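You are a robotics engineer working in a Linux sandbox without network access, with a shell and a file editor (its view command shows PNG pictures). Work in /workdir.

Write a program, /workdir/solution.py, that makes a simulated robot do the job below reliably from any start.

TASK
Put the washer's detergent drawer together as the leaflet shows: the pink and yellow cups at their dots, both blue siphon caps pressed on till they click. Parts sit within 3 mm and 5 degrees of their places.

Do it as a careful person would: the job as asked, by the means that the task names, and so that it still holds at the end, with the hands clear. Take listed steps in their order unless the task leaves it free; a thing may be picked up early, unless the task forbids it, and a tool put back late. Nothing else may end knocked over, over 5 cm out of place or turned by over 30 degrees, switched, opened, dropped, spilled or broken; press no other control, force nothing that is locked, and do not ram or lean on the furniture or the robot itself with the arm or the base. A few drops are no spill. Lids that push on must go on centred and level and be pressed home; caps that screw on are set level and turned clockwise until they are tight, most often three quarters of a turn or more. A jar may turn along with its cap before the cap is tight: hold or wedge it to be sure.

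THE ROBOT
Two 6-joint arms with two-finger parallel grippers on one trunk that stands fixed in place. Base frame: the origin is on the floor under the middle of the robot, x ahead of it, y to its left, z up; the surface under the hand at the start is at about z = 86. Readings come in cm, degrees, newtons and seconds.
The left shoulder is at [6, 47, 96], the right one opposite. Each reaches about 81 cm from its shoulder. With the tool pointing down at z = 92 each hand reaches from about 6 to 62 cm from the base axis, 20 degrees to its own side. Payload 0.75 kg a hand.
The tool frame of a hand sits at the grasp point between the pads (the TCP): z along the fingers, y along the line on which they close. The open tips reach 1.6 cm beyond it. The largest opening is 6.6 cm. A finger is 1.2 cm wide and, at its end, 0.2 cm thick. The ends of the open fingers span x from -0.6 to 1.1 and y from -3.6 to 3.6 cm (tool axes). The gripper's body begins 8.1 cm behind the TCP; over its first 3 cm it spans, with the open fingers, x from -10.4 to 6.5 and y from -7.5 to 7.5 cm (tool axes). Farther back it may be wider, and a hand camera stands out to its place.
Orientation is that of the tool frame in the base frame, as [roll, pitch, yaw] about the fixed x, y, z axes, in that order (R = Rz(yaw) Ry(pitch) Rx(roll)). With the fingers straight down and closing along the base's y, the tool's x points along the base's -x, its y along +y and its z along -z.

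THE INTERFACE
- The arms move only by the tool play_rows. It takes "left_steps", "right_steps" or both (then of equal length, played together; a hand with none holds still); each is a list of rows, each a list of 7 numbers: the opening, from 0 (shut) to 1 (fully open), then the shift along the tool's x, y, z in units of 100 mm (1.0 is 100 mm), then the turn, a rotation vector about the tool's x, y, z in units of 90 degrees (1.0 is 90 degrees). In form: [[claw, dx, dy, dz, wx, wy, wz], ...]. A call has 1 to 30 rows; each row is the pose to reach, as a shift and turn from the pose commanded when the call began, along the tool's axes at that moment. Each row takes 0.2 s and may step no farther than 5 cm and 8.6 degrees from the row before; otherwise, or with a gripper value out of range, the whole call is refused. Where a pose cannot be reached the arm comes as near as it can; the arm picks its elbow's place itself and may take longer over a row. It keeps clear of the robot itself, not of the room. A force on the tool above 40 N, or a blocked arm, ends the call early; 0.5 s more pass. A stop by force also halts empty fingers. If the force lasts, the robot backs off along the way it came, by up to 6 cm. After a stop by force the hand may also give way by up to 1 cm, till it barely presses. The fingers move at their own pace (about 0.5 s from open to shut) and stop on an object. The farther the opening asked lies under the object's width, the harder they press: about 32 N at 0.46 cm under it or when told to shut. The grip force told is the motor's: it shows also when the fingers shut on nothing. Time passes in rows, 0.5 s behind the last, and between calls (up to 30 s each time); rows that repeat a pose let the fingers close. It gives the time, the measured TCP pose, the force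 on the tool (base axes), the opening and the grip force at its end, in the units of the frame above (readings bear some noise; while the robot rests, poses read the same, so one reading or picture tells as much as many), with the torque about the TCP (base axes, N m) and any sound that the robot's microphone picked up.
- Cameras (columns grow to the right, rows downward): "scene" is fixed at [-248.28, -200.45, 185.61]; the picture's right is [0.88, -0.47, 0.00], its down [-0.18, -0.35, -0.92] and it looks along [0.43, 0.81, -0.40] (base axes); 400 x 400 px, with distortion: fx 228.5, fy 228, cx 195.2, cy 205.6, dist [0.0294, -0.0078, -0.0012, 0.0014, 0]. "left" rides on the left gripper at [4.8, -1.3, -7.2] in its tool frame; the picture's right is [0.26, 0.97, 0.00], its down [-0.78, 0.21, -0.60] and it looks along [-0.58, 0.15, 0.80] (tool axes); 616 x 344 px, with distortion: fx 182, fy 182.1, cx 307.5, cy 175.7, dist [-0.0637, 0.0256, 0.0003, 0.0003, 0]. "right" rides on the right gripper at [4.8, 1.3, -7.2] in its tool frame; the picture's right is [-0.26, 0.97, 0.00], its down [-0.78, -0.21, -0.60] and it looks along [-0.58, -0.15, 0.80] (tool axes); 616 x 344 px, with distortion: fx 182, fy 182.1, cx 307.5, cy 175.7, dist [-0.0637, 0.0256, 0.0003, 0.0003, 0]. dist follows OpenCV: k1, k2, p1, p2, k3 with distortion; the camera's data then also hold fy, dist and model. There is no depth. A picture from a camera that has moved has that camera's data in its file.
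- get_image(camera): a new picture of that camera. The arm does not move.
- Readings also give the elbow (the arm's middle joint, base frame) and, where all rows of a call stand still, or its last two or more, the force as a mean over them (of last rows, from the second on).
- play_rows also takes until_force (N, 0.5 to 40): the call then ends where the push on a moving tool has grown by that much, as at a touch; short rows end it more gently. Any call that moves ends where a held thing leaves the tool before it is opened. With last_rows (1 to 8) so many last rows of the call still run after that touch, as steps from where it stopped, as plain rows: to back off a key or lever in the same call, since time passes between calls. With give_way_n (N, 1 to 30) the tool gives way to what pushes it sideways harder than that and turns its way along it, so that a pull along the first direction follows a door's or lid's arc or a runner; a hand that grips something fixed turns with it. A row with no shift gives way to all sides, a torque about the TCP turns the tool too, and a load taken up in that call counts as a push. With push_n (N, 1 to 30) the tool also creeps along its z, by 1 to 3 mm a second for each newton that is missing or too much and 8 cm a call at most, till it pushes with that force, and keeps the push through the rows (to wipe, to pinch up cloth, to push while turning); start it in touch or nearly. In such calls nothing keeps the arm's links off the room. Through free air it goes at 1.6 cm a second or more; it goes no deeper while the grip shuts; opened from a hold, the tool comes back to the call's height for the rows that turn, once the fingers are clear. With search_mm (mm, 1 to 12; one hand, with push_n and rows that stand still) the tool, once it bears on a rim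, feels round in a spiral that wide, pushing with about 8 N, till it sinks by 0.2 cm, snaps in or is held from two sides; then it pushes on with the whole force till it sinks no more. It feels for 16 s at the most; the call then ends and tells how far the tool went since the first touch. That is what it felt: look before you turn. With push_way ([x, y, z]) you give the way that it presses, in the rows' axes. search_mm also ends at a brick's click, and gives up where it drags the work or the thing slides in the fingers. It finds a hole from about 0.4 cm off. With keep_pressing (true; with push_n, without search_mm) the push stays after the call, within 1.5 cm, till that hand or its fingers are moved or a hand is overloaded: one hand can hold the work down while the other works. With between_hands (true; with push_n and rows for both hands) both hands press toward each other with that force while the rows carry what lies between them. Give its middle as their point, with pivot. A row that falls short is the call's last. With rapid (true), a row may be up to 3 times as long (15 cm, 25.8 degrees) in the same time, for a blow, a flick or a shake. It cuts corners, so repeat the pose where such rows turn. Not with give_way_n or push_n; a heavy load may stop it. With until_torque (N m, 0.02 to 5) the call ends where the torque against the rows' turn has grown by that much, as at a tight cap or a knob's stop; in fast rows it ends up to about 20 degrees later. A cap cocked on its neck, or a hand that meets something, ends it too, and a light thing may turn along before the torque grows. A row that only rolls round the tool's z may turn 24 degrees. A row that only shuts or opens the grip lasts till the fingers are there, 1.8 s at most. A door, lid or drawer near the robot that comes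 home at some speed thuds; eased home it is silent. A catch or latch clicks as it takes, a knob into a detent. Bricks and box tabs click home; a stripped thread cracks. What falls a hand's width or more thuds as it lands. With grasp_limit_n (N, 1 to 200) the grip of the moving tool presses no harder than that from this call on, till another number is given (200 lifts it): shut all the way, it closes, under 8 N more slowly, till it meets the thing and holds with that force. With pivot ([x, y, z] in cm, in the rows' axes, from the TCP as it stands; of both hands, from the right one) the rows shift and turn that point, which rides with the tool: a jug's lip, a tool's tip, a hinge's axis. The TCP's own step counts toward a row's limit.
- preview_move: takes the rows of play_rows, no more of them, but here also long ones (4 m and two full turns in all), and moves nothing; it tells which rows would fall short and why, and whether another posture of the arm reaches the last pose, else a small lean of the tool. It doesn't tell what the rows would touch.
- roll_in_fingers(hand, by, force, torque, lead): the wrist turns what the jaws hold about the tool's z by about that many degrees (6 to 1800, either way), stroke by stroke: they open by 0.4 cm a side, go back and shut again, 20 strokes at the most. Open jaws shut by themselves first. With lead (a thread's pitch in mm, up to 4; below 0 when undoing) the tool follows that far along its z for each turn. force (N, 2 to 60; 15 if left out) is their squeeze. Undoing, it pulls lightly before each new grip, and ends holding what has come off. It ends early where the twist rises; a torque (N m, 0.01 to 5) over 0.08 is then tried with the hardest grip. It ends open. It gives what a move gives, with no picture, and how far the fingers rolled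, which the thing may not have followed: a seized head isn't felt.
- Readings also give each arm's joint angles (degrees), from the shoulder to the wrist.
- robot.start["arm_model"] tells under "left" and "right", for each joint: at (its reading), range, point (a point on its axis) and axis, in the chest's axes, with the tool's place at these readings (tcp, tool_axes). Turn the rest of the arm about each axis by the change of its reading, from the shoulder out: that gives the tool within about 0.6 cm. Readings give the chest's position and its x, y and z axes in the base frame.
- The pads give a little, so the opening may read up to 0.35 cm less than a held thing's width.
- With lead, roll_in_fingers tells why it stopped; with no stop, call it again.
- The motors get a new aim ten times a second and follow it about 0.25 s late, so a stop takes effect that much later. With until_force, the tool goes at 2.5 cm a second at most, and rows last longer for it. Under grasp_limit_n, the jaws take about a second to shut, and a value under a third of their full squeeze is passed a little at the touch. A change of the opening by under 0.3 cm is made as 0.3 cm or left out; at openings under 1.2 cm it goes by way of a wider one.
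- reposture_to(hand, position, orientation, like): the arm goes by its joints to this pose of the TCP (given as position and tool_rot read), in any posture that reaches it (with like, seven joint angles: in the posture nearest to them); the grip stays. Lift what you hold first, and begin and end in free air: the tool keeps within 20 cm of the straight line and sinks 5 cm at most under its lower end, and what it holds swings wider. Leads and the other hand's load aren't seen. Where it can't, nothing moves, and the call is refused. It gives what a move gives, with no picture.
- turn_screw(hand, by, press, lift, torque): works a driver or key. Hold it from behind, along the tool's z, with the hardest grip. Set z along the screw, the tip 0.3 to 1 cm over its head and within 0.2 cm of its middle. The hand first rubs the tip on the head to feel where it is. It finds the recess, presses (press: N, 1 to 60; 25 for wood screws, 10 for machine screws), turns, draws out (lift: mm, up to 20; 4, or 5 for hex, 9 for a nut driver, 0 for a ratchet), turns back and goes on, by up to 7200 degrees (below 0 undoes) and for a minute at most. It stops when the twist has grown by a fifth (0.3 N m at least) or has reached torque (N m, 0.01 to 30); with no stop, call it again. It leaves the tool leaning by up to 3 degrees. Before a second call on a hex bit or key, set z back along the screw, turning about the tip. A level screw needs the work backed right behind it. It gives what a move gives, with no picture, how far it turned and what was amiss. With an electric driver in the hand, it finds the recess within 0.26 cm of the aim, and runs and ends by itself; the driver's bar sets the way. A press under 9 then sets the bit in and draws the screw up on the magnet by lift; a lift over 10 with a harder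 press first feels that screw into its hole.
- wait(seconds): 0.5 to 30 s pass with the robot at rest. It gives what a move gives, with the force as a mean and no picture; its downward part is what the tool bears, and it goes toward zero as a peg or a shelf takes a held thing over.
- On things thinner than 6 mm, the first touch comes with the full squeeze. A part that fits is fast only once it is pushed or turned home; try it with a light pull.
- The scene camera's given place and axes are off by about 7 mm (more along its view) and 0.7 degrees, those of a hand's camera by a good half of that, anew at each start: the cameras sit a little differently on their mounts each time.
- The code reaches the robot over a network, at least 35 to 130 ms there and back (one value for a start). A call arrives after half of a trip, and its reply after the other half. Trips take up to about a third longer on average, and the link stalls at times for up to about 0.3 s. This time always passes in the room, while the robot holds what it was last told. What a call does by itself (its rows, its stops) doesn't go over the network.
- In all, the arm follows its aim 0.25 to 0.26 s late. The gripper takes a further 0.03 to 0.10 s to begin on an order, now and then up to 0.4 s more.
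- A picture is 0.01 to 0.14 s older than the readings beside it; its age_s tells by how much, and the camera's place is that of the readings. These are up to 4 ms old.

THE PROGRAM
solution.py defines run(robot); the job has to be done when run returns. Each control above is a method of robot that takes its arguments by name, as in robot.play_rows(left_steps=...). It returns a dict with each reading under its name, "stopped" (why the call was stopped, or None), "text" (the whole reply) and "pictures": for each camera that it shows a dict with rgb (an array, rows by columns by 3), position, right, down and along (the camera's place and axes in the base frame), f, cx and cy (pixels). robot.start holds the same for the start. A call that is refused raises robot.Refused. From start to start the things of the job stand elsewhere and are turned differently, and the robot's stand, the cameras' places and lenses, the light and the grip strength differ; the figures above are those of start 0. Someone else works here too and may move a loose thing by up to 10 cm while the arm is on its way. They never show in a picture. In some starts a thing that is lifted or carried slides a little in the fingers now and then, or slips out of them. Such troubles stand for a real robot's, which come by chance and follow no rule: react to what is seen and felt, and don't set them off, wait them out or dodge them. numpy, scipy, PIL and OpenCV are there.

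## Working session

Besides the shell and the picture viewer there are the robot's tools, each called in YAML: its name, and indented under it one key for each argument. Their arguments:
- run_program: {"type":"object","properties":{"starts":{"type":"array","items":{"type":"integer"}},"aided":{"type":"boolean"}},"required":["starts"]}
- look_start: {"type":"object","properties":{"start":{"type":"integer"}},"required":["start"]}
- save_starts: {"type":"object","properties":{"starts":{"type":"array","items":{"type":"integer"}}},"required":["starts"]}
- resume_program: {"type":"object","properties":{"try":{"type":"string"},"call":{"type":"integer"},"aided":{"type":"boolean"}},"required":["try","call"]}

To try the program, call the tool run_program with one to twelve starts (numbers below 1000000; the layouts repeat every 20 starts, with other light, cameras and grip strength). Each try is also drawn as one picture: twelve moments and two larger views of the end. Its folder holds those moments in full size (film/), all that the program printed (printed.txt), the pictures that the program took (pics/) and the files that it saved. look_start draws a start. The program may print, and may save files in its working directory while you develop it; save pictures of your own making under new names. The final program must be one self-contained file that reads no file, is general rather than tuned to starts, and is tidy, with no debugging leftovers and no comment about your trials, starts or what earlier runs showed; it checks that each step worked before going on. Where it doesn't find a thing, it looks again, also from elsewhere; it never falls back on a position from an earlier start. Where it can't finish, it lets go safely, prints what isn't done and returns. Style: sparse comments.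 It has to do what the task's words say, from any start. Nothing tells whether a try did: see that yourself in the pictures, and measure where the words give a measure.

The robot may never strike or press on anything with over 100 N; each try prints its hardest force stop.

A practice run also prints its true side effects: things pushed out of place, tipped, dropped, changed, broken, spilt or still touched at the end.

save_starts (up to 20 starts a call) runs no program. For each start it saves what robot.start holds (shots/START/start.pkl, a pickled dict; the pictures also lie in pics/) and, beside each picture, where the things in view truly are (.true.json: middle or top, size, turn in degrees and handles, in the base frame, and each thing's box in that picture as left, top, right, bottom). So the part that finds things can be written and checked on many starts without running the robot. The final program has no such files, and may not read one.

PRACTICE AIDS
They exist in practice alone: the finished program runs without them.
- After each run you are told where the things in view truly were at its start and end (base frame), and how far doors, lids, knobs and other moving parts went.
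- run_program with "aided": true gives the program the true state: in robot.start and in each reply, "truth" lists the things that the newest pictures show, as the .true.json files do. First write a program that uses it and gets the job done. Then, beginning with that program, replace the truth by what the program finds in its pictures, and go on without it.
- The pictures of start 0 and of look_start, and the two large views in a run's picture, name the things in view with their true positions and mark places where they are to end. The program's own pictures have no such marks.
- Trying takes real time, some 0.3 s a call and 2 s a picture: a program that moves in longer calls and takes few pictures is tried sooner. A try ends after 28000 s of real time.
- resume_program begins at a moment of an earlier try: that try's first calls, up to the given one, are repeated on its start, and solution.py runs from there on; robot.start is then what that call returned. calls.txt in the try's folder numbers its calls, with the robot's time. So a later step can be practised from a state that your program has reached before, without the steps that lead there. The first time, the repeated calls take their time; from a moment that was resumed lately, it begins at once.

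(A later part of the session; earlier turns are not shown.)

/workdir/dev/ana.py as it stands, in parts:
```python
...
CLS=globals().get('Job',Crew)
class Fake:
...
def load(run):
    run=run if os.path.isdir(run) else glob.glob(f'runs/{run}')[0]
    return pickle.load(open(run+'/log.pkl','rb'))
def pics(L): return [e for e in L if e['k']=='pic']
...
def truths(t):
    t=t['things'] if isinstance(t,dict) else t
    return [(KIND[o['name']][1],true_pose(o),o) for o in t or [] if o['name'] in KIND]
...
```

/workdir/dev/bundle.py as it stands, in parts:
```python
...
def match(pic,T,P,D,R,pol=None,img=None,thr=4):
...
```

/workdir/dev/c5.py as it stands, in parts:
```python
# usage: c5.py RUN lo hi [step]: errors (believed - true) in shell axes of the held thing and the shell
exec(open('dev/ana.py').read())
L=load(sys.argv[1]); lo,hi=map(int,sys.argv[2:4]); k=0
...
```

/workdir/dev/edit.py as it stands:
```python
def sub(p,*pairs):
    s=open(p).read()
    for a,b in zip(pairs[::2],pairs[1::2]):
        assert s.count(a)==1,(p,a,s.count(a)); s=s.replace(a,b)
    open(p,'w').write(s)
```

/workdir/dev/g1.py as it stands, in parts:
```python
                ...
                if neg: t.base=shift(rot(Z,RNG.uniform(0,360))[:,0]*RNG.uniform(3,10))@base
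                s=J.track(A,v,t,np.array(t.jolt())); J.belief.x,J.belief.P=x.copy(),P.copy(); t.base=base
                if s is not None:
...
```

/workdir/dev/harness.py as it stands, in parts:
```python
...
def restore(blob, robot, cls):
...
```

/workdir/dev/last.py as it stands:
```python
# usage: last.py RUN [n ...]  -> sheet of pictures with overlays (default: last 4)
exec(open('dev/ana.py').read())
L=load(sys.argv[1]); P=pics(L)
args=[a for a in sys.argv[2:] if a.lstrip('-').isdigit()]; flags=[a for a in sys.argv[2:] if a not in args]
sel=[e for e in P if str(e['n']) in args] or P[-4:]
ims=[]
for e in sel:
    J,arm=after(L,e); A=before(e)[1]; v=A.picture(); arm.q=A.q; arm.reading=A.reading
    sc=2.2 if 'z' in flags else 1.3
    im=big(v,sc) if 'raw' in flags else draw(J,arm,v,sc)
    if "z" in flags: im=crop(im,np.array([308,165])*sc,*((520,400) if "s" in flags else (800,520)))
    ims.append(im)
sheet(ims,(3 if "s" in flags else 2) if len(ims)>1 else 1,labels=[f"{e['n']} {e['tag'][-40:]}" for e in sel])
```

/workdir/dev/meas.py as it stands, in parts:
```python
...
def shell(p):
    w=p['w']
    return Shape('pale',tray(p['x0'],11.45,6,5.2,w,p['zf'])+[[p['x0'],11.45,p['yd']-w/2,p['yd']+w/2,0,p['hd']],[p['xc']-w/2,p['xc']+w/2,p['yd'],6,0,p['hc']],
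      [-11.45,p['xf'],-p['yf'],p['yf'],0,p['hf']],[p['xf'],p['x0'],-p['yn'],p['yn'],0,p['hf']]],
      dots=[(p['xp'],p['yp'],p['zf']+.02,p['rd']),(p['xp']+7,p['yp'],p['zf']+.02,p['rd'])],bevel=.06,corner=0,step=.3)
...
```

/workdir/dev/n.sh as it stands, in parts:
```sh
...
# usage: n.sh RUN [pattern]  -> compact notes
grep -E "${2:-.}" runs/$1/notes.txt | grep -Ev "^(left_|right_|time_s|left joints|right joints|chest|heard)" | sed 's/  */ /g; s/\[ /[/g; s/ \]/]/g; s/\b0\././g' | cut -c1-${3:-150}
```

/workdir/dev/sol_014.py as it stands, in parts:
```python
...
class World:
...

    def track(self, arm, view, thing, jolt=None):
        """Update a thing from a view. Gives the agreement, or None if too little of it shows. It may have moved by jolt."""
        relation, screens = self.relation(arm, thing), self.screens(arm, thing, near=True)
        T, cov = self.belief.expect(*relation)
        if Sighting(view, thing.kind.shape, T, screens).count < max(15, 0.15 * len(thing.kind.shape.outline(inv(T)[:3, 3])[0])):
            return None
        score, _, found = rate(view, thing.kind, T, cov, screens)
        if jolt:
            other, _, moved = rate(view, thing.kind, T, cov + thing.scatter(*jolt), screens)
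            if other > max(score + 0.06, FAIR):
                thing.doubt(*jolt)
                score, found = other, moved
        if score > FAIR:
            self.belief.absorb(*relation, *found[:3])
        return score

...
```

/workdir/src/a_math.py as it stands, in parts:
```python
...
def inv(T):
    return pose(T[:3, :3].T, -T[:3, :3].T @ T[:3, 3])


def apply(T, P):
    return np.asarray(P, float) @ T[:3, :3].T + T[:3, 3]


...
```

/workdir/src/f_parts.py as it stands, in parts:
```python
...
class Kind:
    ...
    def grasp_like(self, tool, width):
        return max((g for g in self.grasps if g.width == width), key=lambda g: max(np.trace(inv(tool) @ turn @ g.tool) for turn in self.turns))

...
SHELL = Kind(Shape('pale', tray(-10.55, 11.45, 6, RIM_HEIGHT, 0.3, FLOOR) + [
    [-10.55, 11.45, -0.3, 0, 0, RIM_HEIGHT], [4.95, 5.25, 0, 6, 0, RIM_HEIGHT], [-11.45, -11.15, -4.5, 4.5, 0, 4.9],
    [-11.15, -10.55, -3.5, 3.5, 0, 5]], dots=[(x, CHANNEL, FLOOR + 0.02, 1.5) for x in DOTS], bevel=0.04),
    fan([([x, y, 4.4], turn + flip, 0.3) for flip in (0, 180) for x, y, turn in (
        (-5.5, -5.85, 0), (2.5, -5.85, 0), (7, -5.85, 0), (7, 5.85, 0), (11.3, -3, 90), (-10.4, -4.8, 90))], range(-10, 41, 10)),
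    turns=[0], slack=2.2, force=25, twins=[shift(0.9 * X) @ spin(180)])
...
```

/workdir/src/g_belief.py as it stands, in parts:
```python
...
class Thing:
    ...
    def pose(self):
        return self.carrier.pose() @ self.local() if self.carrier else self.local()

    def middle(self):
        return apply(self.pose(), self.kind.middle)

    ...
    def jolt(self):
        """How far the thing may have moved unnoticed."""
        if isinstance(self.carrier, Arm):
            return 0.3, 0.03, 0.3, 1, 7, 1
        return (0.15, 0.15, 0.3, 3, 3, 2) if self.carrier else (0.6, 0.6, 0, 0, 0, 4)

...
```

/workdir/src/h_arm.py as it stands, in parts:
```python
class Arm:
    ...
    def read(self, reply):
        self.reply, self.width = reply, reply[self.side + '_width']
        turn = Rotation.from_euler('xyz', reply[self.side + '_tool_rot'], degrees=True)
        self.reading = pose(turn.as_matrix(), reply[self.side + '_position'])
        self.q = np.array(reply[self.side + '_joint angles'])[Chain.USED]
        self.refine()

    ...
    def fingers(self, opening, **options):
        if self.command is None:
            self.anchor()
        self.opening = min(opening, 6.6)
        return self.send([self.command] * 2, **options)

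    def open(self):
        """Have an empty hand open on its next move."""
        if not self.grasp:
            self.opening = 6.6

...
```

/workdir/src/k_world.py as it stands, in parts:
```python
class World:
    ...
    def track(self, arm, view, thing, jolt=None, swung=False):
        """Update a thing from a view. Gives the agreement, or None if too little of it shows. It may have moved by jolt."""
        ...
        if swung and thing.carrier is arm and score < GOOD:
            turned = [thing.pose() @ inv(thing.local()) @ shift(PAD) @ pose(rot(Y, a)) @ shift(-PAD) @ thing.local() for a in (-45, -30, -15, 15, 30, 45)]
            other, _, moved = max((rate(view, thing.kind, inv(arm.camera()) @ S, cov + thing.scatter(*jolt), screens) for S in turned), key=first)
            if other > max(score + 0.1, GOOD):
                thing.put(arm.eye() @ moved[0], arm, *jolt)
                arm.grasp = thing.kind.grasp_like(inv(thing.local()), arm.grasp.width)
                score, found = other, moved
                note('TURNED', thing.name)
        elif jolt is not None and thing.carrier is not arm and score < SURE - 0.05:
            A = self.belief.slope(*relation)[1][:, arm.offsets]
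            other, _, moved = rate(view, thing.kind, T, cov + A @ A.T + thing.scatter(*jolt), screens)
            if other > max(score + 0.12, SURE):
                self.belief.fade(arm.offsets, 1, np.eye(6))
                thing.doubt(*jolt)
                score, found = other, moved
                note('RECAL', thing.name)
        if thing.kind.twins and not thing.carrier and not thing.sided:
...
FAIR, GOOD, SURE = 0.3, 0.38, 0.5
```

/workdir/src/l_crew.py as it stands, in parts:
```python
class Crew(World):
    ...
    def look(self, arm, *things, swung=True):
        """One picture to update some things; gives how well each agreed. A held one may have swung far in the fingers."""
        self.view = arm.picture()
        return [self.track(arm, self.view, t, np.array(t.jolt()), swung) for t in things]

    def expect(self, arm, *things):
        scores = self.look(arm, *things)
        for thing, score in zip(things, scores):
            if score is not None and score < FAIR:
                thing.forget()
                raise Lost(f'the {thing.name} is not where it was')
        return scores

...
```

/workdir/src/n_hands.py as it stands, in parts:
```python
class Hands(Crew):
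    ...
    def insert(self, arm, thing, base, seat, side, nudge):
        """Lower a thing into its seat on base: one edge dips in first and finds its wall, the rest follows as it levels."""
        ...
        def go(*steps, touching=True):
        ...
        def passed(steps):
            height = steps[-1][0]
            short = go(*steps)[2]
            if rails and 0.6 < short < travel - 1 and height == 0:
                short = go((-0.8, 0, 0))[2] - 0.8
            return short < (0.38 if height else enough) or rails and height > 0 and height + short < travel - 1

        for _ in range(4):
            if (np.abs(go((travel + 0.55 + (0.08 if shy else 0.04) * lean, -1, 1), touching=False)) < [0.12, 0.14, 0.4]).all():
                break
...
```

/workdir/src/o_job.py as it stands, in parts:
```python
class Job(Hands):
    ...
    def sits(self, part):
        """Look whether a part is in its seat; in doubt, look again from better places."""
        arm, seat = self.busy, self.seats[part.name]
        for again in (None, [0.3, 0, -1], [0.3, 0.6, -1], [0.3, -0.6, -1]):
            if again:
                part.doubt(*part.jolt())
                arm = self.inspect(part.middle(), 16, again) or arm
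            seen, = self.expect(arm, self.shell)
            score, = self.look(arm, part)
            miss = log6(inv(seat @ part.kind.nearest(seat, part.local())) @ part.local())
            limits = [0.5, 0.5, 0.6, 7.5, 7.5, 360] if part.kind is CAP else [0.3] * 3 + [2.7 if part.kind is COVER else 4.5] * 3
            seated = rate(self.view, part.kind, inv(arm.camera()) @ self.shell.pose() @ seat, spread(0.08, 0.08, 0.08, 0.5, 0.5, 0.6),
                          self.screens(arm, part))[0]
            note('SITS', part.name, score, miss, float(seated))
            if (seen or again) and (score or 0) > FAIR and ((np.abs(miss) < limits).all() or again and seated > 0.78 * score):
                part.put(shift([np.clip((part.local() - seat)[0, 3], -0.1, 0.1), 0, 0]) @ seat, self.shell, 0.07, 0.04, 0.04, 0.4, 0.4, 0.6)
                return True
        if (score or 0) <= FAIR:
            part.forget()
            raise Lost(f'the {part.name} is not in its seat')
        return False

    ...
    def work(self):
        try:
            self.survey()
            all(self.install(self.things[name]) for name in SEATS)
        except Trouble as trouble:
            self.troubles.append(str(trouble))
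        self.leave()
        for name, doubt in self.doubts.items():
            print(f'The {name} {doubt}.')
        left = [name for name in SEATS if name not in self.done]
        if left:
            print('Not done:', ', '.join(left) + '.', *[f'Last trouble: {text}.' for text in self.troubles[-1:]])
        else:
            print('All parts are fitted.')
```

```bash
cd /workdir; export OMP_NUM_THREADS=1; cat src/g_belief.py | sed -n 48,92p; cat > dev/r1.py <<'E'
# believed and true x miss of railed parts at each GO
import re
exec(open('dev/ana.py').read())
for run in sorted(glob.glob('runs/'+sys.argv[1])):
    L=load(run); P={e['n']:e for e in pics(L)}; out={}
    for line in open(run+'/notes.txt'):
        m=re.match(r'\[(\d+)\] GO (gate|strainer|panel) \[(.*?)\] miss \[(.*?)\]',line)
        if not m: continue
        e=P[int(m[1])]; J=restore(e['post'],Fake(),CLS); t=J.things[m[2]]; tr=truths(e['truth'])
        S=[T for k,T,o in tr if k is SHELL]; c=[o for k,T,o in tr if k is t.kind]
        h=float(m[3].split()[0]); b=float(m[4].split()[0])
        err=(apply(inv(J.shell.pose()),t.middle())-apply(inv(S[0]),c[0]['centre']))[0] if S and c else np.nan
        out.setdefault(m[2],[]).append((h,b,err,e['scores'].get('shell')))
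    s=run[5:].replace('start','')
    for k,v in out.items():
        v=[x for i,x in enumerate(v) if x[0]<5.3 or i+1<len(v) and v[i+1][0]<5.3][:3]
        s+=f' |{k[0]} '+' '.join(f'{b:+.2f}' for h,b,er,sc in v).replace('0.','.')+f' e{v[0][2]:+.2f}'.replace('0.','.')+'N'*(v[0][3] is None)
    print(s)
E
python dev/r1.py '0[12][90]_*' 2>&1 | grep -v '^010'
```

```text
        self.base = self.carrier = self.last = None
        self.score, self.lead, self.sided = 0, 0, False  # lead: evidence against its look-alike pose

    def found(self):
        return self.base is not None and (not isinstance(self.carrier, Thing) or self.carrier.found())

    def forget(self):
        self.last = self.kind.settled(self.pose())
        self.base, self.carrier, self.score, self.lead, self.sided = None, None, 0, 0, False

    def local(self):
        return self.base @ exp6(self.belief.x[self.slot])

    def pose(self):
        return self.carrier.pose() @ self.local() if self.carrier else self.local()

    def middle(self):
        return apply(self.pose(), self.kind.middle)

    def slots(self):
        return np.r_[self.slot, self.carrier.slots()] if self.carrier else self.slot

    def put(self, local, carrier, *sigmas):
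        self.base, self.carrier = local, carrier
        self.doubt(*sigmas, keep=0)

    def rest(self, T, far, turned, firm=True):
        self.put(self.kind.settled(T), None, far, far, *((0.03, 0.15, 0.15) if firm else (0.6, 2, 2)), turned)

    def scatter(self, *sigmas):
        """Covariance of the pose from deviations along the carrier's axes, turning about the pads or its own middle."""
        R, t = self.base[:3, :3], self.base[:3, 3]
        lever = t - PAD if isinstance(self.carrier, Arm) else -R @ self.kind.middle
        A = block_diag(R.T, R.T)
        A[:3, 3:] = R.T @ np.radians(np.cross(np.eye(3), lever).T)
        return A @ spread(*sigmas) @ A.T

    def jolt(self):
        """How far the thing may have moved unnoticed."""
        if isinstance(self.carrier, Arm):
            return 0.3, 0.03, 0.3, 1, 7, 1
        return (0.15, 0.15, 0.3, 3, 3, 2) if self.carrier else (0.6, 0.6, 0, 0, 0, 4)

    def doubt(self, *sigmas, keep=1):
        self.belief.fade(self.slot, keep, self.scatter(*sigmas))
Traceback (most recent call last):
  File "/workdir/dev/r1.py", line 5, in <module>
    L=load(run); P={e['n']:e for e in pics(L)}; out={}
  File "<string>", line 9, in load
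FileNotFoundError: [Errno 2] No such file or directory: 'runs/010_start0/log.pkl'
```

```bash
cd /workdir; cat src/h_arm.py
```

```text
class Arm:
    """One arm: where it truly is, and moves that allow for the sag and friction of its joints."""
    PLAY = np.array([0.12, 0.2, 0.25, 0.5, 0.3, 0.3])
    GIVE = np.array([0.18, 0.18, 0.165, 0.36, 0.36, 0])  # degrees per N m

    def __init__(self, robot, side, belief):
        start = robot.start
        self.robot, self.side, self.belief = robot, side, belief
        self.chain = Chain(start['arm_model'][side], start['chest position'])
        self.offsets = belief.slot(spread(*[1.6] * 6))
        self.play = belief.slot(spread(*self.PLAY))
        self.mount = belief.slot(spread(0.3, 0.3, 0.5, 0.3, 0.3, 0.3))
        self.read(start)
        self.lens = inv(self.reading) @ self.camera_of(start['pictures'][side])
        self.opening, self.lag, self.travelled = min(self.width, 6.6), np.zeros((2, 6)), 0
        self.command, self.grasp, self.clicks, self.wood = None, None, 0, []
        self.calibrate(View(start['pictures'][side]))

    def calibrate(self, view):
        """Find how the camera sits on its mount from the outline of the fingers."""
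        def model():
            return inv(self.eye())
        found = fit(view, Fingers(self.width), *self.belief.expect(model, self.mount))
        if found and found[3] > 0.3:
            self.belief.absorb(model, self.mount, *found[:3])

    @staticmethod
    def camera_of(picture):
        u, _, v = np.linalg.svd(np.array([picture['right'], picture['down'], picture['along']]).T)
        return pose(u @ v, picture['position'])

    def read(self, reply):
        self.reply, self.width = reply, reply[self.side + '_width']
        turn = Rotation.from_euler('xyz', reply[self.side + '_tool_rot'], degrees=True)
        self.reading = pose(turn.as_matrix(), reply[self.side + '_position'])
        self.q = np.array(reply[self.side + '_joint angles'])[Chain.USED]
        self.refine()

    def refine(self):
        exact = self.chain.ik(self.reading)
        if exact is not None and np.abs(exact - self.q).max() < 8:
            self.q = exact

    def bias(self):
        return self.belief.x[self.offsets] + self.belief.x[self.play]

    def angles(self):
        return self.q + self.bias()

    def pose(self):
        return self.chain.fk(self.angles())

    def slots(self):
        return np.r_[self.offsets, self.play]

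    def eye(self):
        return self.lens @ exp6(self.belief.x[self.mount])

    def camera(self):
        return self.pose() @ self.eye()

    def softness(self, q):
        """Sag and friction of each joint in degrees."""
        elbow, wrist, _ = self.chain.joints(q)
        inner, outer = [np.hypot(*(p - self.chain.shoulder)[:2]) for p in (elbow, wrist)]
        return np.array([0, 0.0235 * outer, 0.02 * (outer - inner), 0, 0, 0]), np.array([0.25, 0.0135 * outer, 0.35, 0.16, 0.18, 0.25])

    def anchor(self):
        """Give the arm an absolute order, so that its commanded pose is known again."""
        for rise in (0.3, 1.5, 4):
            T = shift(rise * Z) @ self.reading
            q = self.chain.ik(T)
            try:
                if q is not None:
                    self.read(self.robot.reposture_to(
                        hand=self.side, position=T[:3, 3].tolist(), like=self.reply[self.side + '_joint angles'],
                        orientation=Rotation.from_matrix(T[:3, :3]).as_euler('xyz', degrees=True).tolist()))
                    self.command = q
                    return
            except self.robot.Refused:
                pass
        self.command = self.q - self.softness(self.q)[0]

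    def send(self, commands, **options):
        """Play commanded joint angles, in rows and calls of lawful size; tells whether they ran to the end."""
        steps = [self.command]
        for q in commands:
            d = log6(inv(self.chain.fk(steps[-1])) @ self.chain.fk(q))
            steps += list(np.linspace(steps[-1], q, int(max(np.linalg.norm(d[:3]) / 4, np.linalg.norm(d[3:]) / 6.5)) + 2)[1:])
        for k in range(1, len(steps), 24):
            origin, before, self.command = inv(self.chain.fk(steps[k - 1])), self.q, None
            rows = [[self.opening / 6.6, *(log6(origin @ self.chain.fk(q)) / [10, 10, 10, 90, 90, 90]).tolist()] for q in steps[k:k + 24]]
            try:
                self.read(self.robot.play_rows(**{self.side + '_steps': rows}, **options))
            except self.robot.Refused:
                note('REFUSED')
                return False
            self.clicks += 'snap' in str(self.reply.get('heard'))
            self.travelled += np.abs(self.q - before).sum()
            if self.reply['stopped']:
                return False
        self.command = steps[-1]
        return True

    def follow(self, path, stride=3.2, hold=0, free=True, **options):
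        """Go through the true joint angles in path, by at most stride (cm) a row."""
        if self.command is None:
            self.anchor()
        here, commands = self.q, []
        sag, friction = self.softness(here)
        way = np.clip((self.command - here + sag + self.lag.mean(0)) / np.maximum(friction - (self.lag[1] - self.lag[0]) / 2, 0.05), -1, 1)
        for goal in np.array(path) - self.bias():
            probes = [self.chain.fk(here + (goal - here) * f) for f in np.linspace(0, 1, 7)]
            steps = np.array([log6(inv(a) @ b) for a, b in zip(probes, probes[1:])])
            rows = 6 * max(np.linalg.norm(steps[:, :3], axis=1).max() / stride, np.linalg.norm(steps[:, 3:], axis=1).max() / min(5.5, 4 * stride))
            rows = max(1, int(np.ceil(rows)))
            for k in range(1, rows + 1):
                q = here + (goal - here) * k / rows
                sag, friction = self.softness(q)
                way = np.clip(way + (goal - here) / rows / 0.06, -1, 1)
                commands.append(q - sag + friction * way - (self.lag[0] * (1 - way) + self.lag[1] * (1 + way)) / 2)
            here, last = goal, goal - here
        if not self.send(commands + commands[-1:] * hold, **options):
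            return False
        miss = self.q - here
        note('J', self.side, stride, free, np.r_[miss, way, last, self.lag.ravel(), here].round(3).tolist())
        if free:
            side = (way > 0).astype(int), np.arange(6)
            learnt = (0.3 if stride > 1 else 0.6) * np.clip(miss, -0.5, 0.5) * (np.abs(way) == 1)
            self.lag[side] = np.clip(self.lag[side] + learnt, -0.8, 0.8)
        if np.abs(miss).max() > 4:
            self.command = None
        return True

    def line(self, *poses, stride=1.0, hold=1, **options):
        """Move the tool in straight lines through true poses."""
        path, here = [], self.pose()
        for T in poses:
            d = log6(inv(here) @ T)
            n = max(1, int(np.ceil(max(np.linalg.norm(d[:3]) / stride, np.linalg.norm(d[3:]) / 4) * 1.1)))
            path += [self.chain.ik(between(here, T, k / n)) for k in range(1, n + 1)]
            here = T
        if any(q is None for q in path) or np.abs(np.diff([self.angles(), *path], axis=0)).max() > 60:
            raise Trouble('a pose is out of reach')
        return self.follow(path, stride, hold, **options)

    def bear_down(self, *forces):
        """Press straight down with each force in turn, till something clicks: the orders lie beyond the joints by as much as these give."""
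        start, clicks = self.command, self.clicks
        levers = np.degrees([(self.chain.fk(self.q + d) - self.chain.fk(self.q))[2, 3] for d in np.eye(6)]) / 100
        for force in forces:
            goal = start - self.GIVE * levers * force
            if not self.send([*np.linspace(self.command, goal, 8)[1:], goal, goal]):
                return
            note('pressed', force, self.reading[:3, 3], np.array(self.reply[self.side + '_wrist_force']), self.clicks - clicks)
            if self.clicks > clicks:
                break
        self.send(np.linspace(self.command, start, 5)[1:])

    def fingers(self, opening, **options):
        if self.command is None:
            self.anchor()
        self.opening = min(opening, 6.6)
        return self.send([self.command] * 2, **options)

    def open(self):
        """Have an empty hand open on its next move."""
        if not self.grasp:
            self.opening = 6.6

    def empty(self):
        return self.width < self.grasp.width - min(0.6, 0.7 * self.grasp.width) or 'left the tool' in str(self.reply['stopped'])

    def span(self):
        return self.grasp.width if self.grasp else self.opening

    def picture(self):
        picture = self.robot.get_image(camera=self.side)['pictures'][self.side]
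        self.reading = self.camera_of(picture) @ inv(self.lens)
        self.refine()
        keep = np.exp(-0.01 - self.travelled / 60)
        self.belief.fade(self.play, keep, (1 - keep ** 2) * spread(*self.PLAY))
        self.travelled = 0
        view = View(picture)
        view.cover([apply(inv(self.eye()), hull) for hull in Fingers(self.width).hulls])
        self.wood += view.bench_colour(self.camera())
        view.balance(np.percentile(self.wood or [WOOD], 70, axis=0).tolist())
        return view


class Trouble(Exception):
    """A step went wrong; the hand may still hold its part."""


class Lost(Trouble):
    """A part is not where it was thought to be."""
```

```bash
cd /workdir; export OMP_NUM_THREADS=1; python dev/r1.py '019_*' 2>&1; python dev/r1.py '020_*' 2>&1
```

```text
019_23 |g -.01 +.03 -.06 e+.07N |s +.07 +.11 +.15 e+.01 |p +.08 +.21 +.19 e+.15
019_34 |g -.03 +.03 -.06 e+.06 |s -.02 +.08 +.01 e-.05 |p -.17 +.01 +.06 e+.02
019_35 |g -.05 +.28 -.08 e-.09 |s -.04 -.01 +.01 e-.11N |p -.06 +.10 +.03 e-.10N
019_36 |g -.02 +.01 -.06 e+.06 |s -.03 -.13 +.09 e-.06N |p -.11 +.09 +.13 e-.09
019_37 |g +.05 -.12 +.13 e+.14N |s +.04 -.18 +.08 e-.08 |p +.01 -.03 +.04 e-.14
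019_38 |g +.06 +.12 +.09 e+.06 |s -.05 +.17 +.12 e-.01 |p -.03 +.10 +.13 e-.17
019_39 |g +.10 +.15 +.04 e+.10N |s +.07 +.07 +.41 e-.11 |p +.05 +.03 +.21 e-.03
019_51 |g +.11 +.05 +.21 e-.01 |s +.03 +.11 +.07 e+.09 |p +.07 +.12 +.09 e-.03
020_40 |g -.11 +.01 +.00 e+.24 |s +.03 +.02 -.00 e+.02 |p +.08 +.17 +.11 e-.19
020_41 |g +.01 +.03 +.06 e-.04 |s -.12 -.02 -.08 e-.05 |p -.08 +.06 +.12 e-.05
020_42 |g -.11 +.01 -.11 e-.14N |s +.11 +.09 +.07 e-.08 |p -.20 -.07 -.06 e-.23N
020_43 |g +.04 -.04 +.02 e+.14N |s -.02 +.00 +.03 e+2.24 |p -.01 +.05 +.11 e-.15
020_44 |g +.06 +.12 -.06 e-.09N |s -.06 +.00 +.12 e-.01 |p +.06 +.00 +.05 e+.02N
020_45 |g +.11 -.07 -.22 e-.11 |s -.00 +.05 +.04 e-.05N |p -.06 -.09 +.12 e-.02
020_46 |g +.11 -.02 +.09 e-.19 |s +.09 +.02 +.07 e+.04 |p +.06 +.06 -.08 e-.16
020_47 |g -.11 +.28 +.54 e-.15N |s -.04 +.14 +.01 e-2.76 |p -.05 +.02 +.18 e+.09
020_48 |g +.07 +.03 -.07 e-.14 |s +.05 +.13 +.09 e-.31N |p -.09 -.05 +.09 e-.14
020_49 |g -.10 -.12 +.16 e+.27N |s -.12 -.02 +.11 e-.01 |p -.03 +.07 -.36 e-.08
020_50 |g +.02 -.06 -.04 e+.13 |s -.10 -.04 -.18 e+.03 |p -.07 +.10 +.00 e-.04
020_52 |g -.16 -.15 +.02 e-.31N |s -.05 -.00 +.11 e-.05 |p -.03 +.02 +.06 e-.18
```

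```bash
cd /workdir; for p in strainer gate panel cover; do echo -n "$p: "; for r in runs/019* runs/020*; do grep "SITS $p" $r/notes.txt | awk '{printf "%s,", $4}'; echo -n " "; done; echo; done; export OMP_NUM_THREADS=1; python dev/last.py 020_start43 321 326 330 z s; cp dev/v.png dev/v2.png;  python dev/last.py 020_start47 358 361 364 z s; python -c "
import cv2,numpy as np
cv2.imwrite('dev/v.png',np.vstack([cv2.imread('dev/v2.png'),cv2.imread('dev/v.png')]))"
```

```text
strainer: 0.58, 0.46, 0.49, 0.57, 0.53, 0.67, 0.54, 0.60, 0.57, 0.52, 0.51, 0.22,0.24,0.34, 0.54, 0.40, 0.53, 0.21,0.24,0.32, 0.47,0.56,0.55, 0.58, 0.47, 0.46, 
gate: 0.54,0.70, 0.70,0.56,0.60, 0.72,0.78, 0.61, 0.49, 0.61, 0.38, 0.41, 0.71, 0.67, 0.54, 0.43, 0.53, 0.63, 0.78, 0.01,0.01,0.20,0.01, 0.71, 0.51, 0.59, 0.41, 
panel: 0.69, 0.64,0.67, 0.68,0.71, 0.53, 0.60, 0.46, 0.56,0.58, 0.37,0.60, 0.60, 0.50, 0.74,0.68, 0.51, 0.67,0.70, 0.54, 0.62,0.54, 0.72,0.66, 0.53,0.55, 0.63, 0.52, 0.48,0.48, 
cover: 0.57, 0.49, 0.60,0.54, 0.60, 0.54, 0.60, 0.55, 0.55, 0.66, 0.62, 0.53, 0.62, 0.59, 0.60, 0.51, 0.58, 0.59, 0.52, 0.66, 0.56, 
```

View /workdir/dev/v.png

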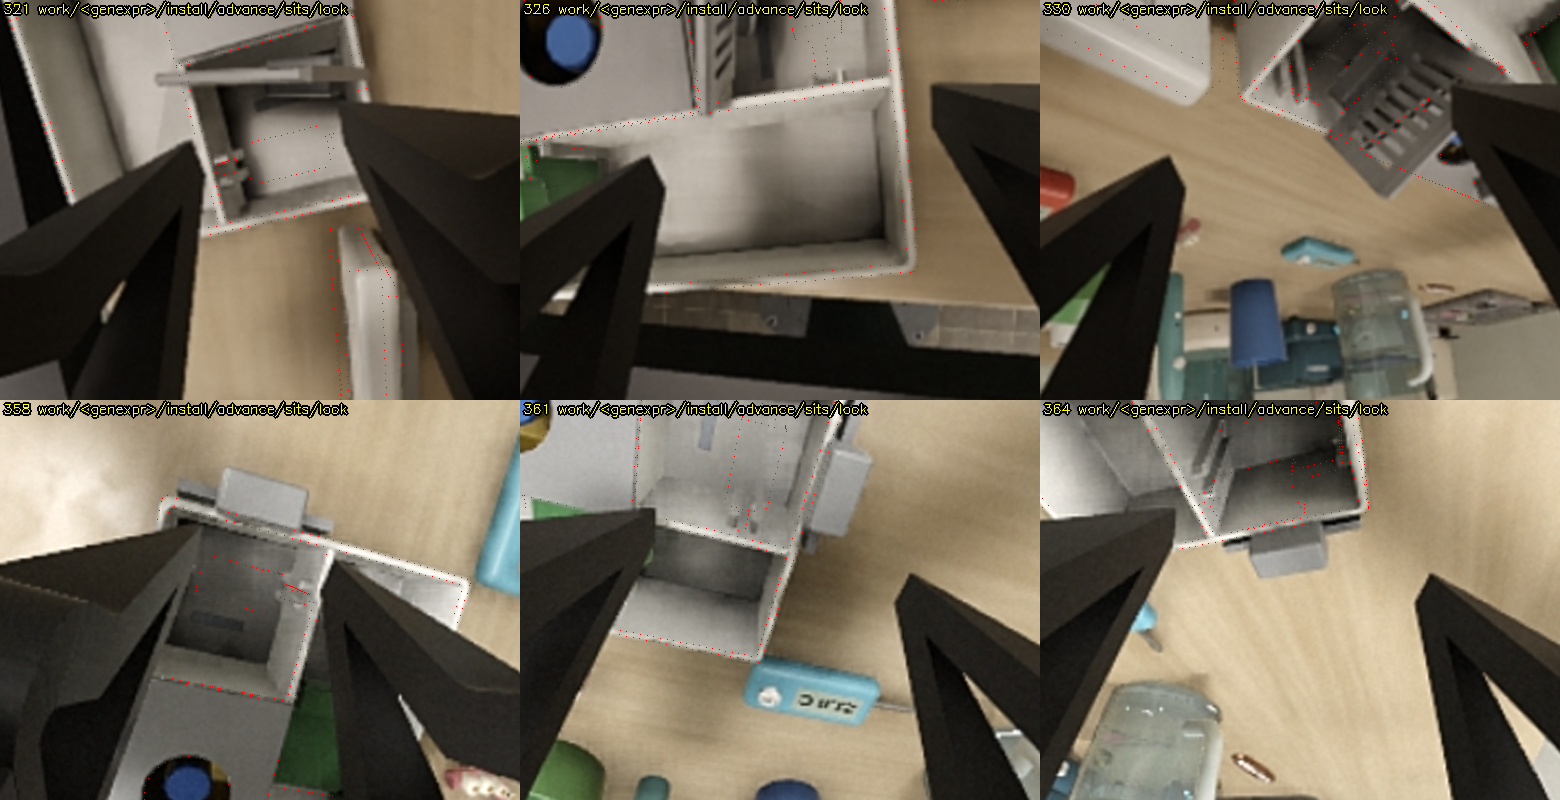

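```bash
cd /workdir; export OMP_NUM_THREADS=1; cat dev/edit.py dev/build.sh dev/x3.py; for p in pink yellow cap; do echo -n "$p: "; for r in runs/019* runs/020*; do grep "SITS $p" $r/notes.txt | sed 's/cap ./cap/' | awk '{printf "%.2f,", $4}'; echo -n " "; done; echo; done; grep -n "swung\|grasp_like" src/*.py
```

```text
def sub(p,*pairs):
    s=open(p).read()
    for a,b in zip(pairs[::2],pairs[1::2]):
        assert s.count(a)==1,(p,a,s.count(a)); s=s.replace(a,b)
    open(p,'w').write(s)
#!/bin/bash
# usage: dev/build.sh [extra files]; concatenates src + extras into solution.py
cd /workdir; cat src/*.py "$@" > solution.py; python3 -m py_compile solution.py
def run(robot):
    develop(robot, Job, Job.work)
pink: 0.52, 0.54, 0.45, 0.50, 0.59, 0.59, 0.53, 0.45, 0.62, 0.62, 0.57, 0.63, 0.57, 0.56, 0.40, 0.66, 0.53, 0.39, 0.47, 0.54, 
yellow: 0.57, 0.54, 0.43, 0.56, 0.56, 0.56, 0.53, 0.56, 0.51, 0.57, 0.53, 0.52, 0.43, 0.54, 0.50, 0.60, 0.55, 0.52, 0.38, 0.59, 
cap: 0.81,0.74,0.65,0.81, 0.79,0.82,0.84,0.78, 0.77,0.71,0.76,0.77, 0.66,0.72,0.75,0.73, 0.76,0.78,0.78,0.78, 0.64,0.77,0.66,0.79,0.75, 0.69,0.75,0.64,0.67, 0.70,0.73,0.68,0.81,0.74, 0.75,0.70,0.75,0.65, 0.66,0.73,0.63,0.70, 0.81,0.76,0.85,0.78, 0.74,0.80,0.70,0.78, 0.75,0.79,0.61,0.72, 0.61,0.71,0.76,0.68,0.65, 0.76,0.65,0.62,0.80, 0.77,0.76,0.75,0.67, 0.75,0.69,0.65,0.82, 0.69,0.70,0.77,0.77, 0.77,0.66,0.74,0.58, 0.82,0.75,0.81,0.79, 
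src/f_parts.py:58:    def grasp_like(self, tool, width):
src/k_world.py:31:    def track(self, arm, view, thing, jolt=None, swung=False):
src/k_world.py:45:        if swung and thing.carrier is arm and score < GOOD:
src/k_world.py:50:                arm.grasp = thing.kind.grasp_like(inv(thing.local()), arm.grasp.width)
src/l_crew.py:84:    def look(self, arm, *things, swung=True):
src/l_crew.py:85:        """One picture to update some things; gives how well each agreed. A held one may have swung far in the fingers."""
src/l_crew.py:87:        return [self.track(arm, self.view, t, np.array(t.jolt()), swung) for t in things]
src/n_hands.py:103:            self.look(arm, *dict.fromkeys((self.shell, base, thing)), swung=not touching)
```

```bash
cd /workdir; export OMP_NUM_THREADS=1; cat > /tmp/e1.py <<'E'
import sys; sys.path.insert(0,'dev')
from edit import sub
s=open('src/k_world.py').read()
a=s.index("        if swung and thing.carrier is arm"); b=s.index("        elif jolt is not None and thing.carrier is not arm")
s=s[:a]+s[b:].replace("        elif jolt is not None and thing.carrier is not arm","        if jolt is not None and thing.carrier is not arm",1)
open('src/k_world.py','w').write(s.replace(", jolt=None, swung=False)",", jolt=None)"))
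sub('src/l_crew.py','*things, swung=True)','*things)',' A held one may have swung far in the fingers.','','np.array(t.jolt()), swung)','np.array(t.jolt()))')
sub('src/f_parts.py','''    def grasp_like(self, tool, width):
        return max((g for g in self.grasps if g.width == width), key=lambda g: max(np.trace(inv(tool) @ turn @ g.tool) for turn in self.turns))

''','')
sub('src/n_hands.py','''            self.look(arm, *dict.fromkeys((self.shell, base, thing)), swung=not touching)
''','''            self.look(arm, *dict.fromkeys((self.shell, base, thing)))
            if rails:
                self.track(arm, self.view, self.things['cover'])
''','''            height = steps[-1][0]
            short = go(*steps)[2]
            if rails and 0.6 < short''','''            height = steps[-1][0]
            for _ in range(3 if rails and height == travel else 1):
                astray, _, short = go(*steps)
                if abs(astray) < 0.17 or short > 0.38:
                    break
            if rails and height > 0 and abs(astray) > 0.45:
                return False
            if rails and 0.6 < short''')
sub('src/o_job.py','''        arm, seat = self.busy, self.seats[part.name]
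        for again''','''        arm, seat, scores = self.busy, self.seats[part.name], []
        for again''','''            score, = self.look(arm, part)
            miss''','''            score = self.look(arm, part)[0] or 0
            scores.append(score)
            miss''','''            if (seen or again) and (score or 0) > FAIR and ((np.abs(miss) < limits).all() or again and seated > 0.78 * score):
''','''            clear = score > GOOD or len(scores) > 2 and min(scores) > FAIR
            if clear and (seen or again) and ((np.abs(miss) < limits).all() or again and seated > 0.78 * score):
''','''        if (score or 0) <= FAIR:
''','''        if not clear:
''','''        else:
            print('All parts are fitted.')''','''        elif not self.doubts:
            print('All parts are fitted.')''')
E
python /tmp/e1.py; grep -n "slipped\|left the tool" runs/*/notes.txt | cut -c1-230; cat dev/mv.py
```

```text
runs/017_start33/notes.txt:744:[607] REPLY stopped in row 5 (left hand): the held thing left the tool; the commanded pose is now the measured one []
runs/017_start33/notes.txt:748:[610] TROUBLE the panel slipped out
runs/017_start33/notes.txt:931:[750] TROUBLE the shell slipped out
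runs/017_start33/notes.txt:958:[772] TROUBLE the shell slipped out
runs/017_start33/notes.txt:986:[796] TROUBLE the shell slipped out
runs/019_start36/notes.txt:66:[58] REPLY stopped in row 5 (left hand): the held thing left the tool; the commanded pose is now the measured one []
runs/019_start36/notes.txt:69:[61] TROUBLE the yellow slipped out
runs/019_start38/notes.txt:31:[31] REPLY stopped in row 6 (left hand): the held thing left the tool; the commanded pose is now the measured one []
runs/019_start38/notes.txt:32:[31] TROUBLE the pink slipped out
runs/020_start43/notes.txt:422:[343] REPLY stopped in row 5 (left hand): the held thing left the tool; the commanded pose is now the measured one []
runs/020_start43/notes.txt:423:[343] TROUBLE the panel slipped out
runs/020_start46/notes.txt:307:[256] REPLY stopped in row 5 (left hand): the held thing left the tool; the commanded pose is now the measured one []
runs/020_start46/notes.txt:308:[256] TROUBLE the cover slipped out
runs/020_start52/notes.txt:122:[102] REPLY stopped in row 5 (left hand): the held thing left the tool; the commanded pose is now the measured one []
runs/020_start52/notes.txt:123:[102] TROUBLE the cap 1 slipped out
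# usage: mv.py RUN lo hi -> moves with joint angles
exec(open('dev/ana.py').read())
L=load(sys.argv[1]); lo,hi=map(int,sys.argv[2:4])
for e in L:
    if e['k']=='move' and lo<=e['n']<=hi:
        kw=e['kw']; s='left' if 'left_steps' in kw or kw.get('hand')=='left' else 'right'; r=e['reply']
        print(e['n'],e['tag'][-32:],s[0],len(kw.get(s+'_steps',[])),np.round(r[s+'_position'],1),np.round(np.array(r[s+'_joint angles'])[[0,1,3,4,5,6]]).astype(int),'w',r[s+'_width'],r['stopped'] or '',r.get('heard') or '')
```

```bash
cd /workdir; export OMP_NUM_THREADS=1; for a in "019_start36 55 58" "019_start38 28 31" "020_start43 340 343" "020_start46 253 256" "020_start52 99 102" "017_start33 604 607"; do set -- $a; python dev/mv.py $1 $2 $3 | cut -c1-150; grep -h "^\[$(($3))\]\|^\[$(($3+1))\]\|^\[$(($3+2))\]" runs/$1/notes.txt | grep -i "heard\|thud" | cut -c1-200; echo; done; cat dev/harness.py | head -70
```

```text
55 ance/place/move/take/line/follow l 5 [30.7 13.4 89.6] [55 17 99 -2 63 53] w 6.6  
57 /advance/place/move/take/fingers l 2 [30.8 13.4 89.4] [55 17 99 -3 62 53] w 4.52  
58 ance/place/move/lift/line/follow l 5 [30.8 13.5 92.7] [55 15 97 -2 68 53] w 3.47 stopped in row 5 (left hand): the held thing left the tool; the co

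28 /advance/place/move/take/fingers l 2 [37.7 35.7 89.6] [ 21   3 120  -3  55  94] w 4.52  
29 ance/place/move/lift/line/follow l 5 [37.7 35.8 92.5] [ 21   0 117  -3  61  94] w 4.52  
31 fit_in/carry/hover/travel/follow l 14 [44.2 30.5 96.7] [25 12 93 -3 73 71] w 1.74 stopped in row 6 (left hand): the held thing left the tool; the c

340 ance/place/move/take/line/follow l 2 [37.2 -6.  93.8] [ 56  39  59  12  58 -34] w 2.52  
342 /advance/place/move/take/fingers l 2 [37.2 -6.1 93.9] [ 56  39  59  13  58 -34] w 1.37  
343 ance/place/move/lift/line/follow l 5 [37.1 -6.2 96.9] [ 56  38  54  12  63 -33] w 0.0 stopped in row 5 (left hand): the held thing left the tool; 

253 ance/place/move/take/line/follow l 5 [33.6 -4.  89. ] [ 60  37  70   6  54 -13] w 5.3  
255 /advance/place/move/take/fingers l 2 [33.6 -3.9 89. ] [ 60  37  70   6  55 -13] w 3.5  
256 ance/place/move/lift/line/follow l 5 [33.6 -4.  92. ] [ 60  35  67   6  59 -12] w 1.53 stopped in row 5 (left hand): the held thing left the tool;

99 ance/place/move/take/line/follow l 5 [33.5 11.5 89.8] [ 51  22  92   2  65 -49] w 3.79  
101 /advance/place/move/take/fingers l 2 [33.3 11.7 89.6] [ 51  22  92   2  65 -48] w 1.82  
102 ance/place/move/lift/line/follow l 5 [33.3 11.6 92.9] [ 51  20  88   2  71 -48] w 0.0 stopped in row 5 (left hand): the held thing left the tool; 

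604 ance/place/move/take/line/follow l 3 [23.8 50.7 93.9] [  0 -39 148 -12  60  36] w 3.2  
606 /advance/place/move/take/fingers l 2 [23.9 50.6 93.9] [  0 -39 148 -12  60  36] w 1.37  
607 ance/place/move/lift/line/follow l 5 [23.9 50.6 96.8] [  0 -41 143 -11  67  34] w 0.0 stopped in row 5 (left hand): the held thing left the tool; 
[609] REPLY None ['heard: thud']



# ---- development harness (not part of the final program) ----
import pickle, base64, zlib, traceback, time as _time
LOG = []
class Recorder:
    def __init__(self, robot):
        self._r, self.start, self.Refused, self.n, self.truth, self.pic, self.t = robot, robot.start, robot.Refused, 0, robot.start.get('truth'), None, 0
    def __getattr__(self, name):
        def call(**kw):
            r = getattr(self._r, name)(**kw)
            self.n += 1; self.t = r.get('time_s', self.t)
            if r.get('truth'): self.truth = r['truth']
            if name == 'get_image':
                p = dict(r['pictures'][kw['camera']]); p['rgb'] = cv2.imencode('.png', p['rgb'])[1].tobytes(); self.pic = p
                LOG.append(dict(k='pic', n=self.n, side=kw['camera'], pic=p, truth=r.get('truth'), pre=snap(), tag=caller()))
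            else:
                LOG.append(dict(k='move', n=self.n, name=name, kw=kw, tag=caller(), reply={k: v for k, v in r.items() if k not in ('pictures',)}))
                odd = [l for l in r['text'].split('\n') if any(w in l.lower() for w in ('sound', 'heard', 'click', 'thud'))]
                if r.get('stopped') or odd: note('REPLY', r.get('stopped'), odd)
            return r
        return call
def caller():
    return '/'.join(f.name for f in traceback.extract_stack() if f.filename.endswith('solution.py') and f.name not in ('call', 'caller', 'run', 'send', 'picture', 'wrapped', 'main'))
JOB = None
def snap():
    J = JOB
    if J is None or not hasattr(J, 'things'): return None
    ref = lambda c: None if c is None else ('arm', c.side) if isinstance(c, Arm) else ('thing', c.name)
    plain = lambda o, skip: {k: v for k, v in vars(o).items() if k not in skip}
    return pickle.dumps(dict(x=J.belief.x, P=J.belief.P,
        arms=[{**plain(a, ('robot', 'belief', 'chain', 'reply')), 'grasp': a.grasp and next((n, k.grasps.index(a.grasp)) for n, k in KINDS.items() if a.grasp in k.grasps), 'reply': {k: v for k, v in a.reply.items() if k not in ('pictures', 'truth', 'arm_model')}, 'chain': vars(a.chain)} for a in J.arms],
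        things={n: {**plain(t, ('belief', 'kind', 'carrier')), 'carrier': ref(t.carrier)} for n, t in J.things.items()},
        job={**plain(J, ('belief', 'arms', 'things', 'shell', 'busy', 'robot', 'view')), 'busy': ref(J.busy)}))
def oldgrasp(d,n,k):
    if 'penalty' in d['job'] or not n.startswith('cap') or k<6: return k
    return next(i for i,g in enumerate(CAP.grasps) if g.width<2 and g.tilt==[-55,-55,55,60,65,70,90,-90][k-6])
def restore(blob, robot, cls):
    d = pickle.loads(blob); J = cls.__new__(cls); J.belief = Belief(); J.belief.x, J.belief.P = d['x'].copy(), d['P'].copy(); J.arms = []; J.things = {}
    for v in d['arms']:
        a = Arm.__new__(Arm); a.wood = []; vars(a).update(v); a.chain = Chain.__new__(Chain); vars(a.chain).update(v['chain']); a.robot, a.belief = robot, J.belief; a.grasp = v.get('grasp') and KINDS[v['grasp'][0]].grasps[oldgrasp(d,*v['grasp'])]; J.arms.append(a)
    J.arms = tuple(J.arms)
    for n, v in d['things'].items():
        t = Thing.__new__(Thing); t.sided=False; t.lead=0; vars(t).update(v); t.kind, t.belief = KINDS[n], J.belief; J.things[n] = t
    deref = lambda c: None if c is None else J.arms[c[1] == 'right'] if c[0] == 'arm' else J.things[c[1]]
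    for t in J.things.values(): t.carrier = deref(t.carrier)
    J.penalty = {name: np.zeros((2, len(kind.grasps))) for name, kind in KINDS.items()}; J.released, J.presses, J.troubles, J.doubts, J.dots = set(), [], [], {}, None; vars(J).update(d['job']); J.busy = deref(J.busy); J.shell = J.things['shell']; J.robot = robot
    return J
NOTES = []
def note(*a):
    NOTES.append(f'[{REC.n}] ' + ' '.join(np.array2string(x, precision=2, suppress_small=True, max_line_width=200) if isinstance(x, np.ndarray) else f'{x:.2f}' if isinstance(x, float) else str(x) for x in a))
def mark(name): LOG.append(dict(k='mark', n=REC.n, name=name, state=snap())); note('MARK', name)
_look = Crew.look
def wrapped(self, arm, *things, **kw):
    before = [t.pose() for t in things]; a0 = arm.pose()
    r = _look(self, arm, *things, **kw); LOG[-1]['post'] = snap(); LOG[-1]['scores'] = dict(zip([t.name for t in things], r))
    note('look', LOG[-1]['tag'].split('/')[-3:-1], *[x for t, s, T in zip(things, r, before) for x in (t.name, s if s is None else float(s), log6(inv(inv(a0) @ T) @ inv(arm.pose()) @ t.pose()))])
    return r
Crew.look = wrapped
def develop(robot, cls, body, blob=None):
    global JOB, REC
    REC = Recorder(robot); t0 = _time.time()
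    try:
        if blob: JOB = restore(zlib.decompress(base64.b64decode(blob[0])), REC, cls); REC.n = blob[1]
        else: JOB = cls(REC)
        body(JOB)
    except Exception:
        note(traceback.format_exc()); print(traceback.format_exc()[-150:])
    LOG.append(dict(k='mark', n=REC.n, name='end', state=snap()))
    note('real', _time.time() - t0, 'cpu', _time.process_time(), 'sim', float(REC.t))
```

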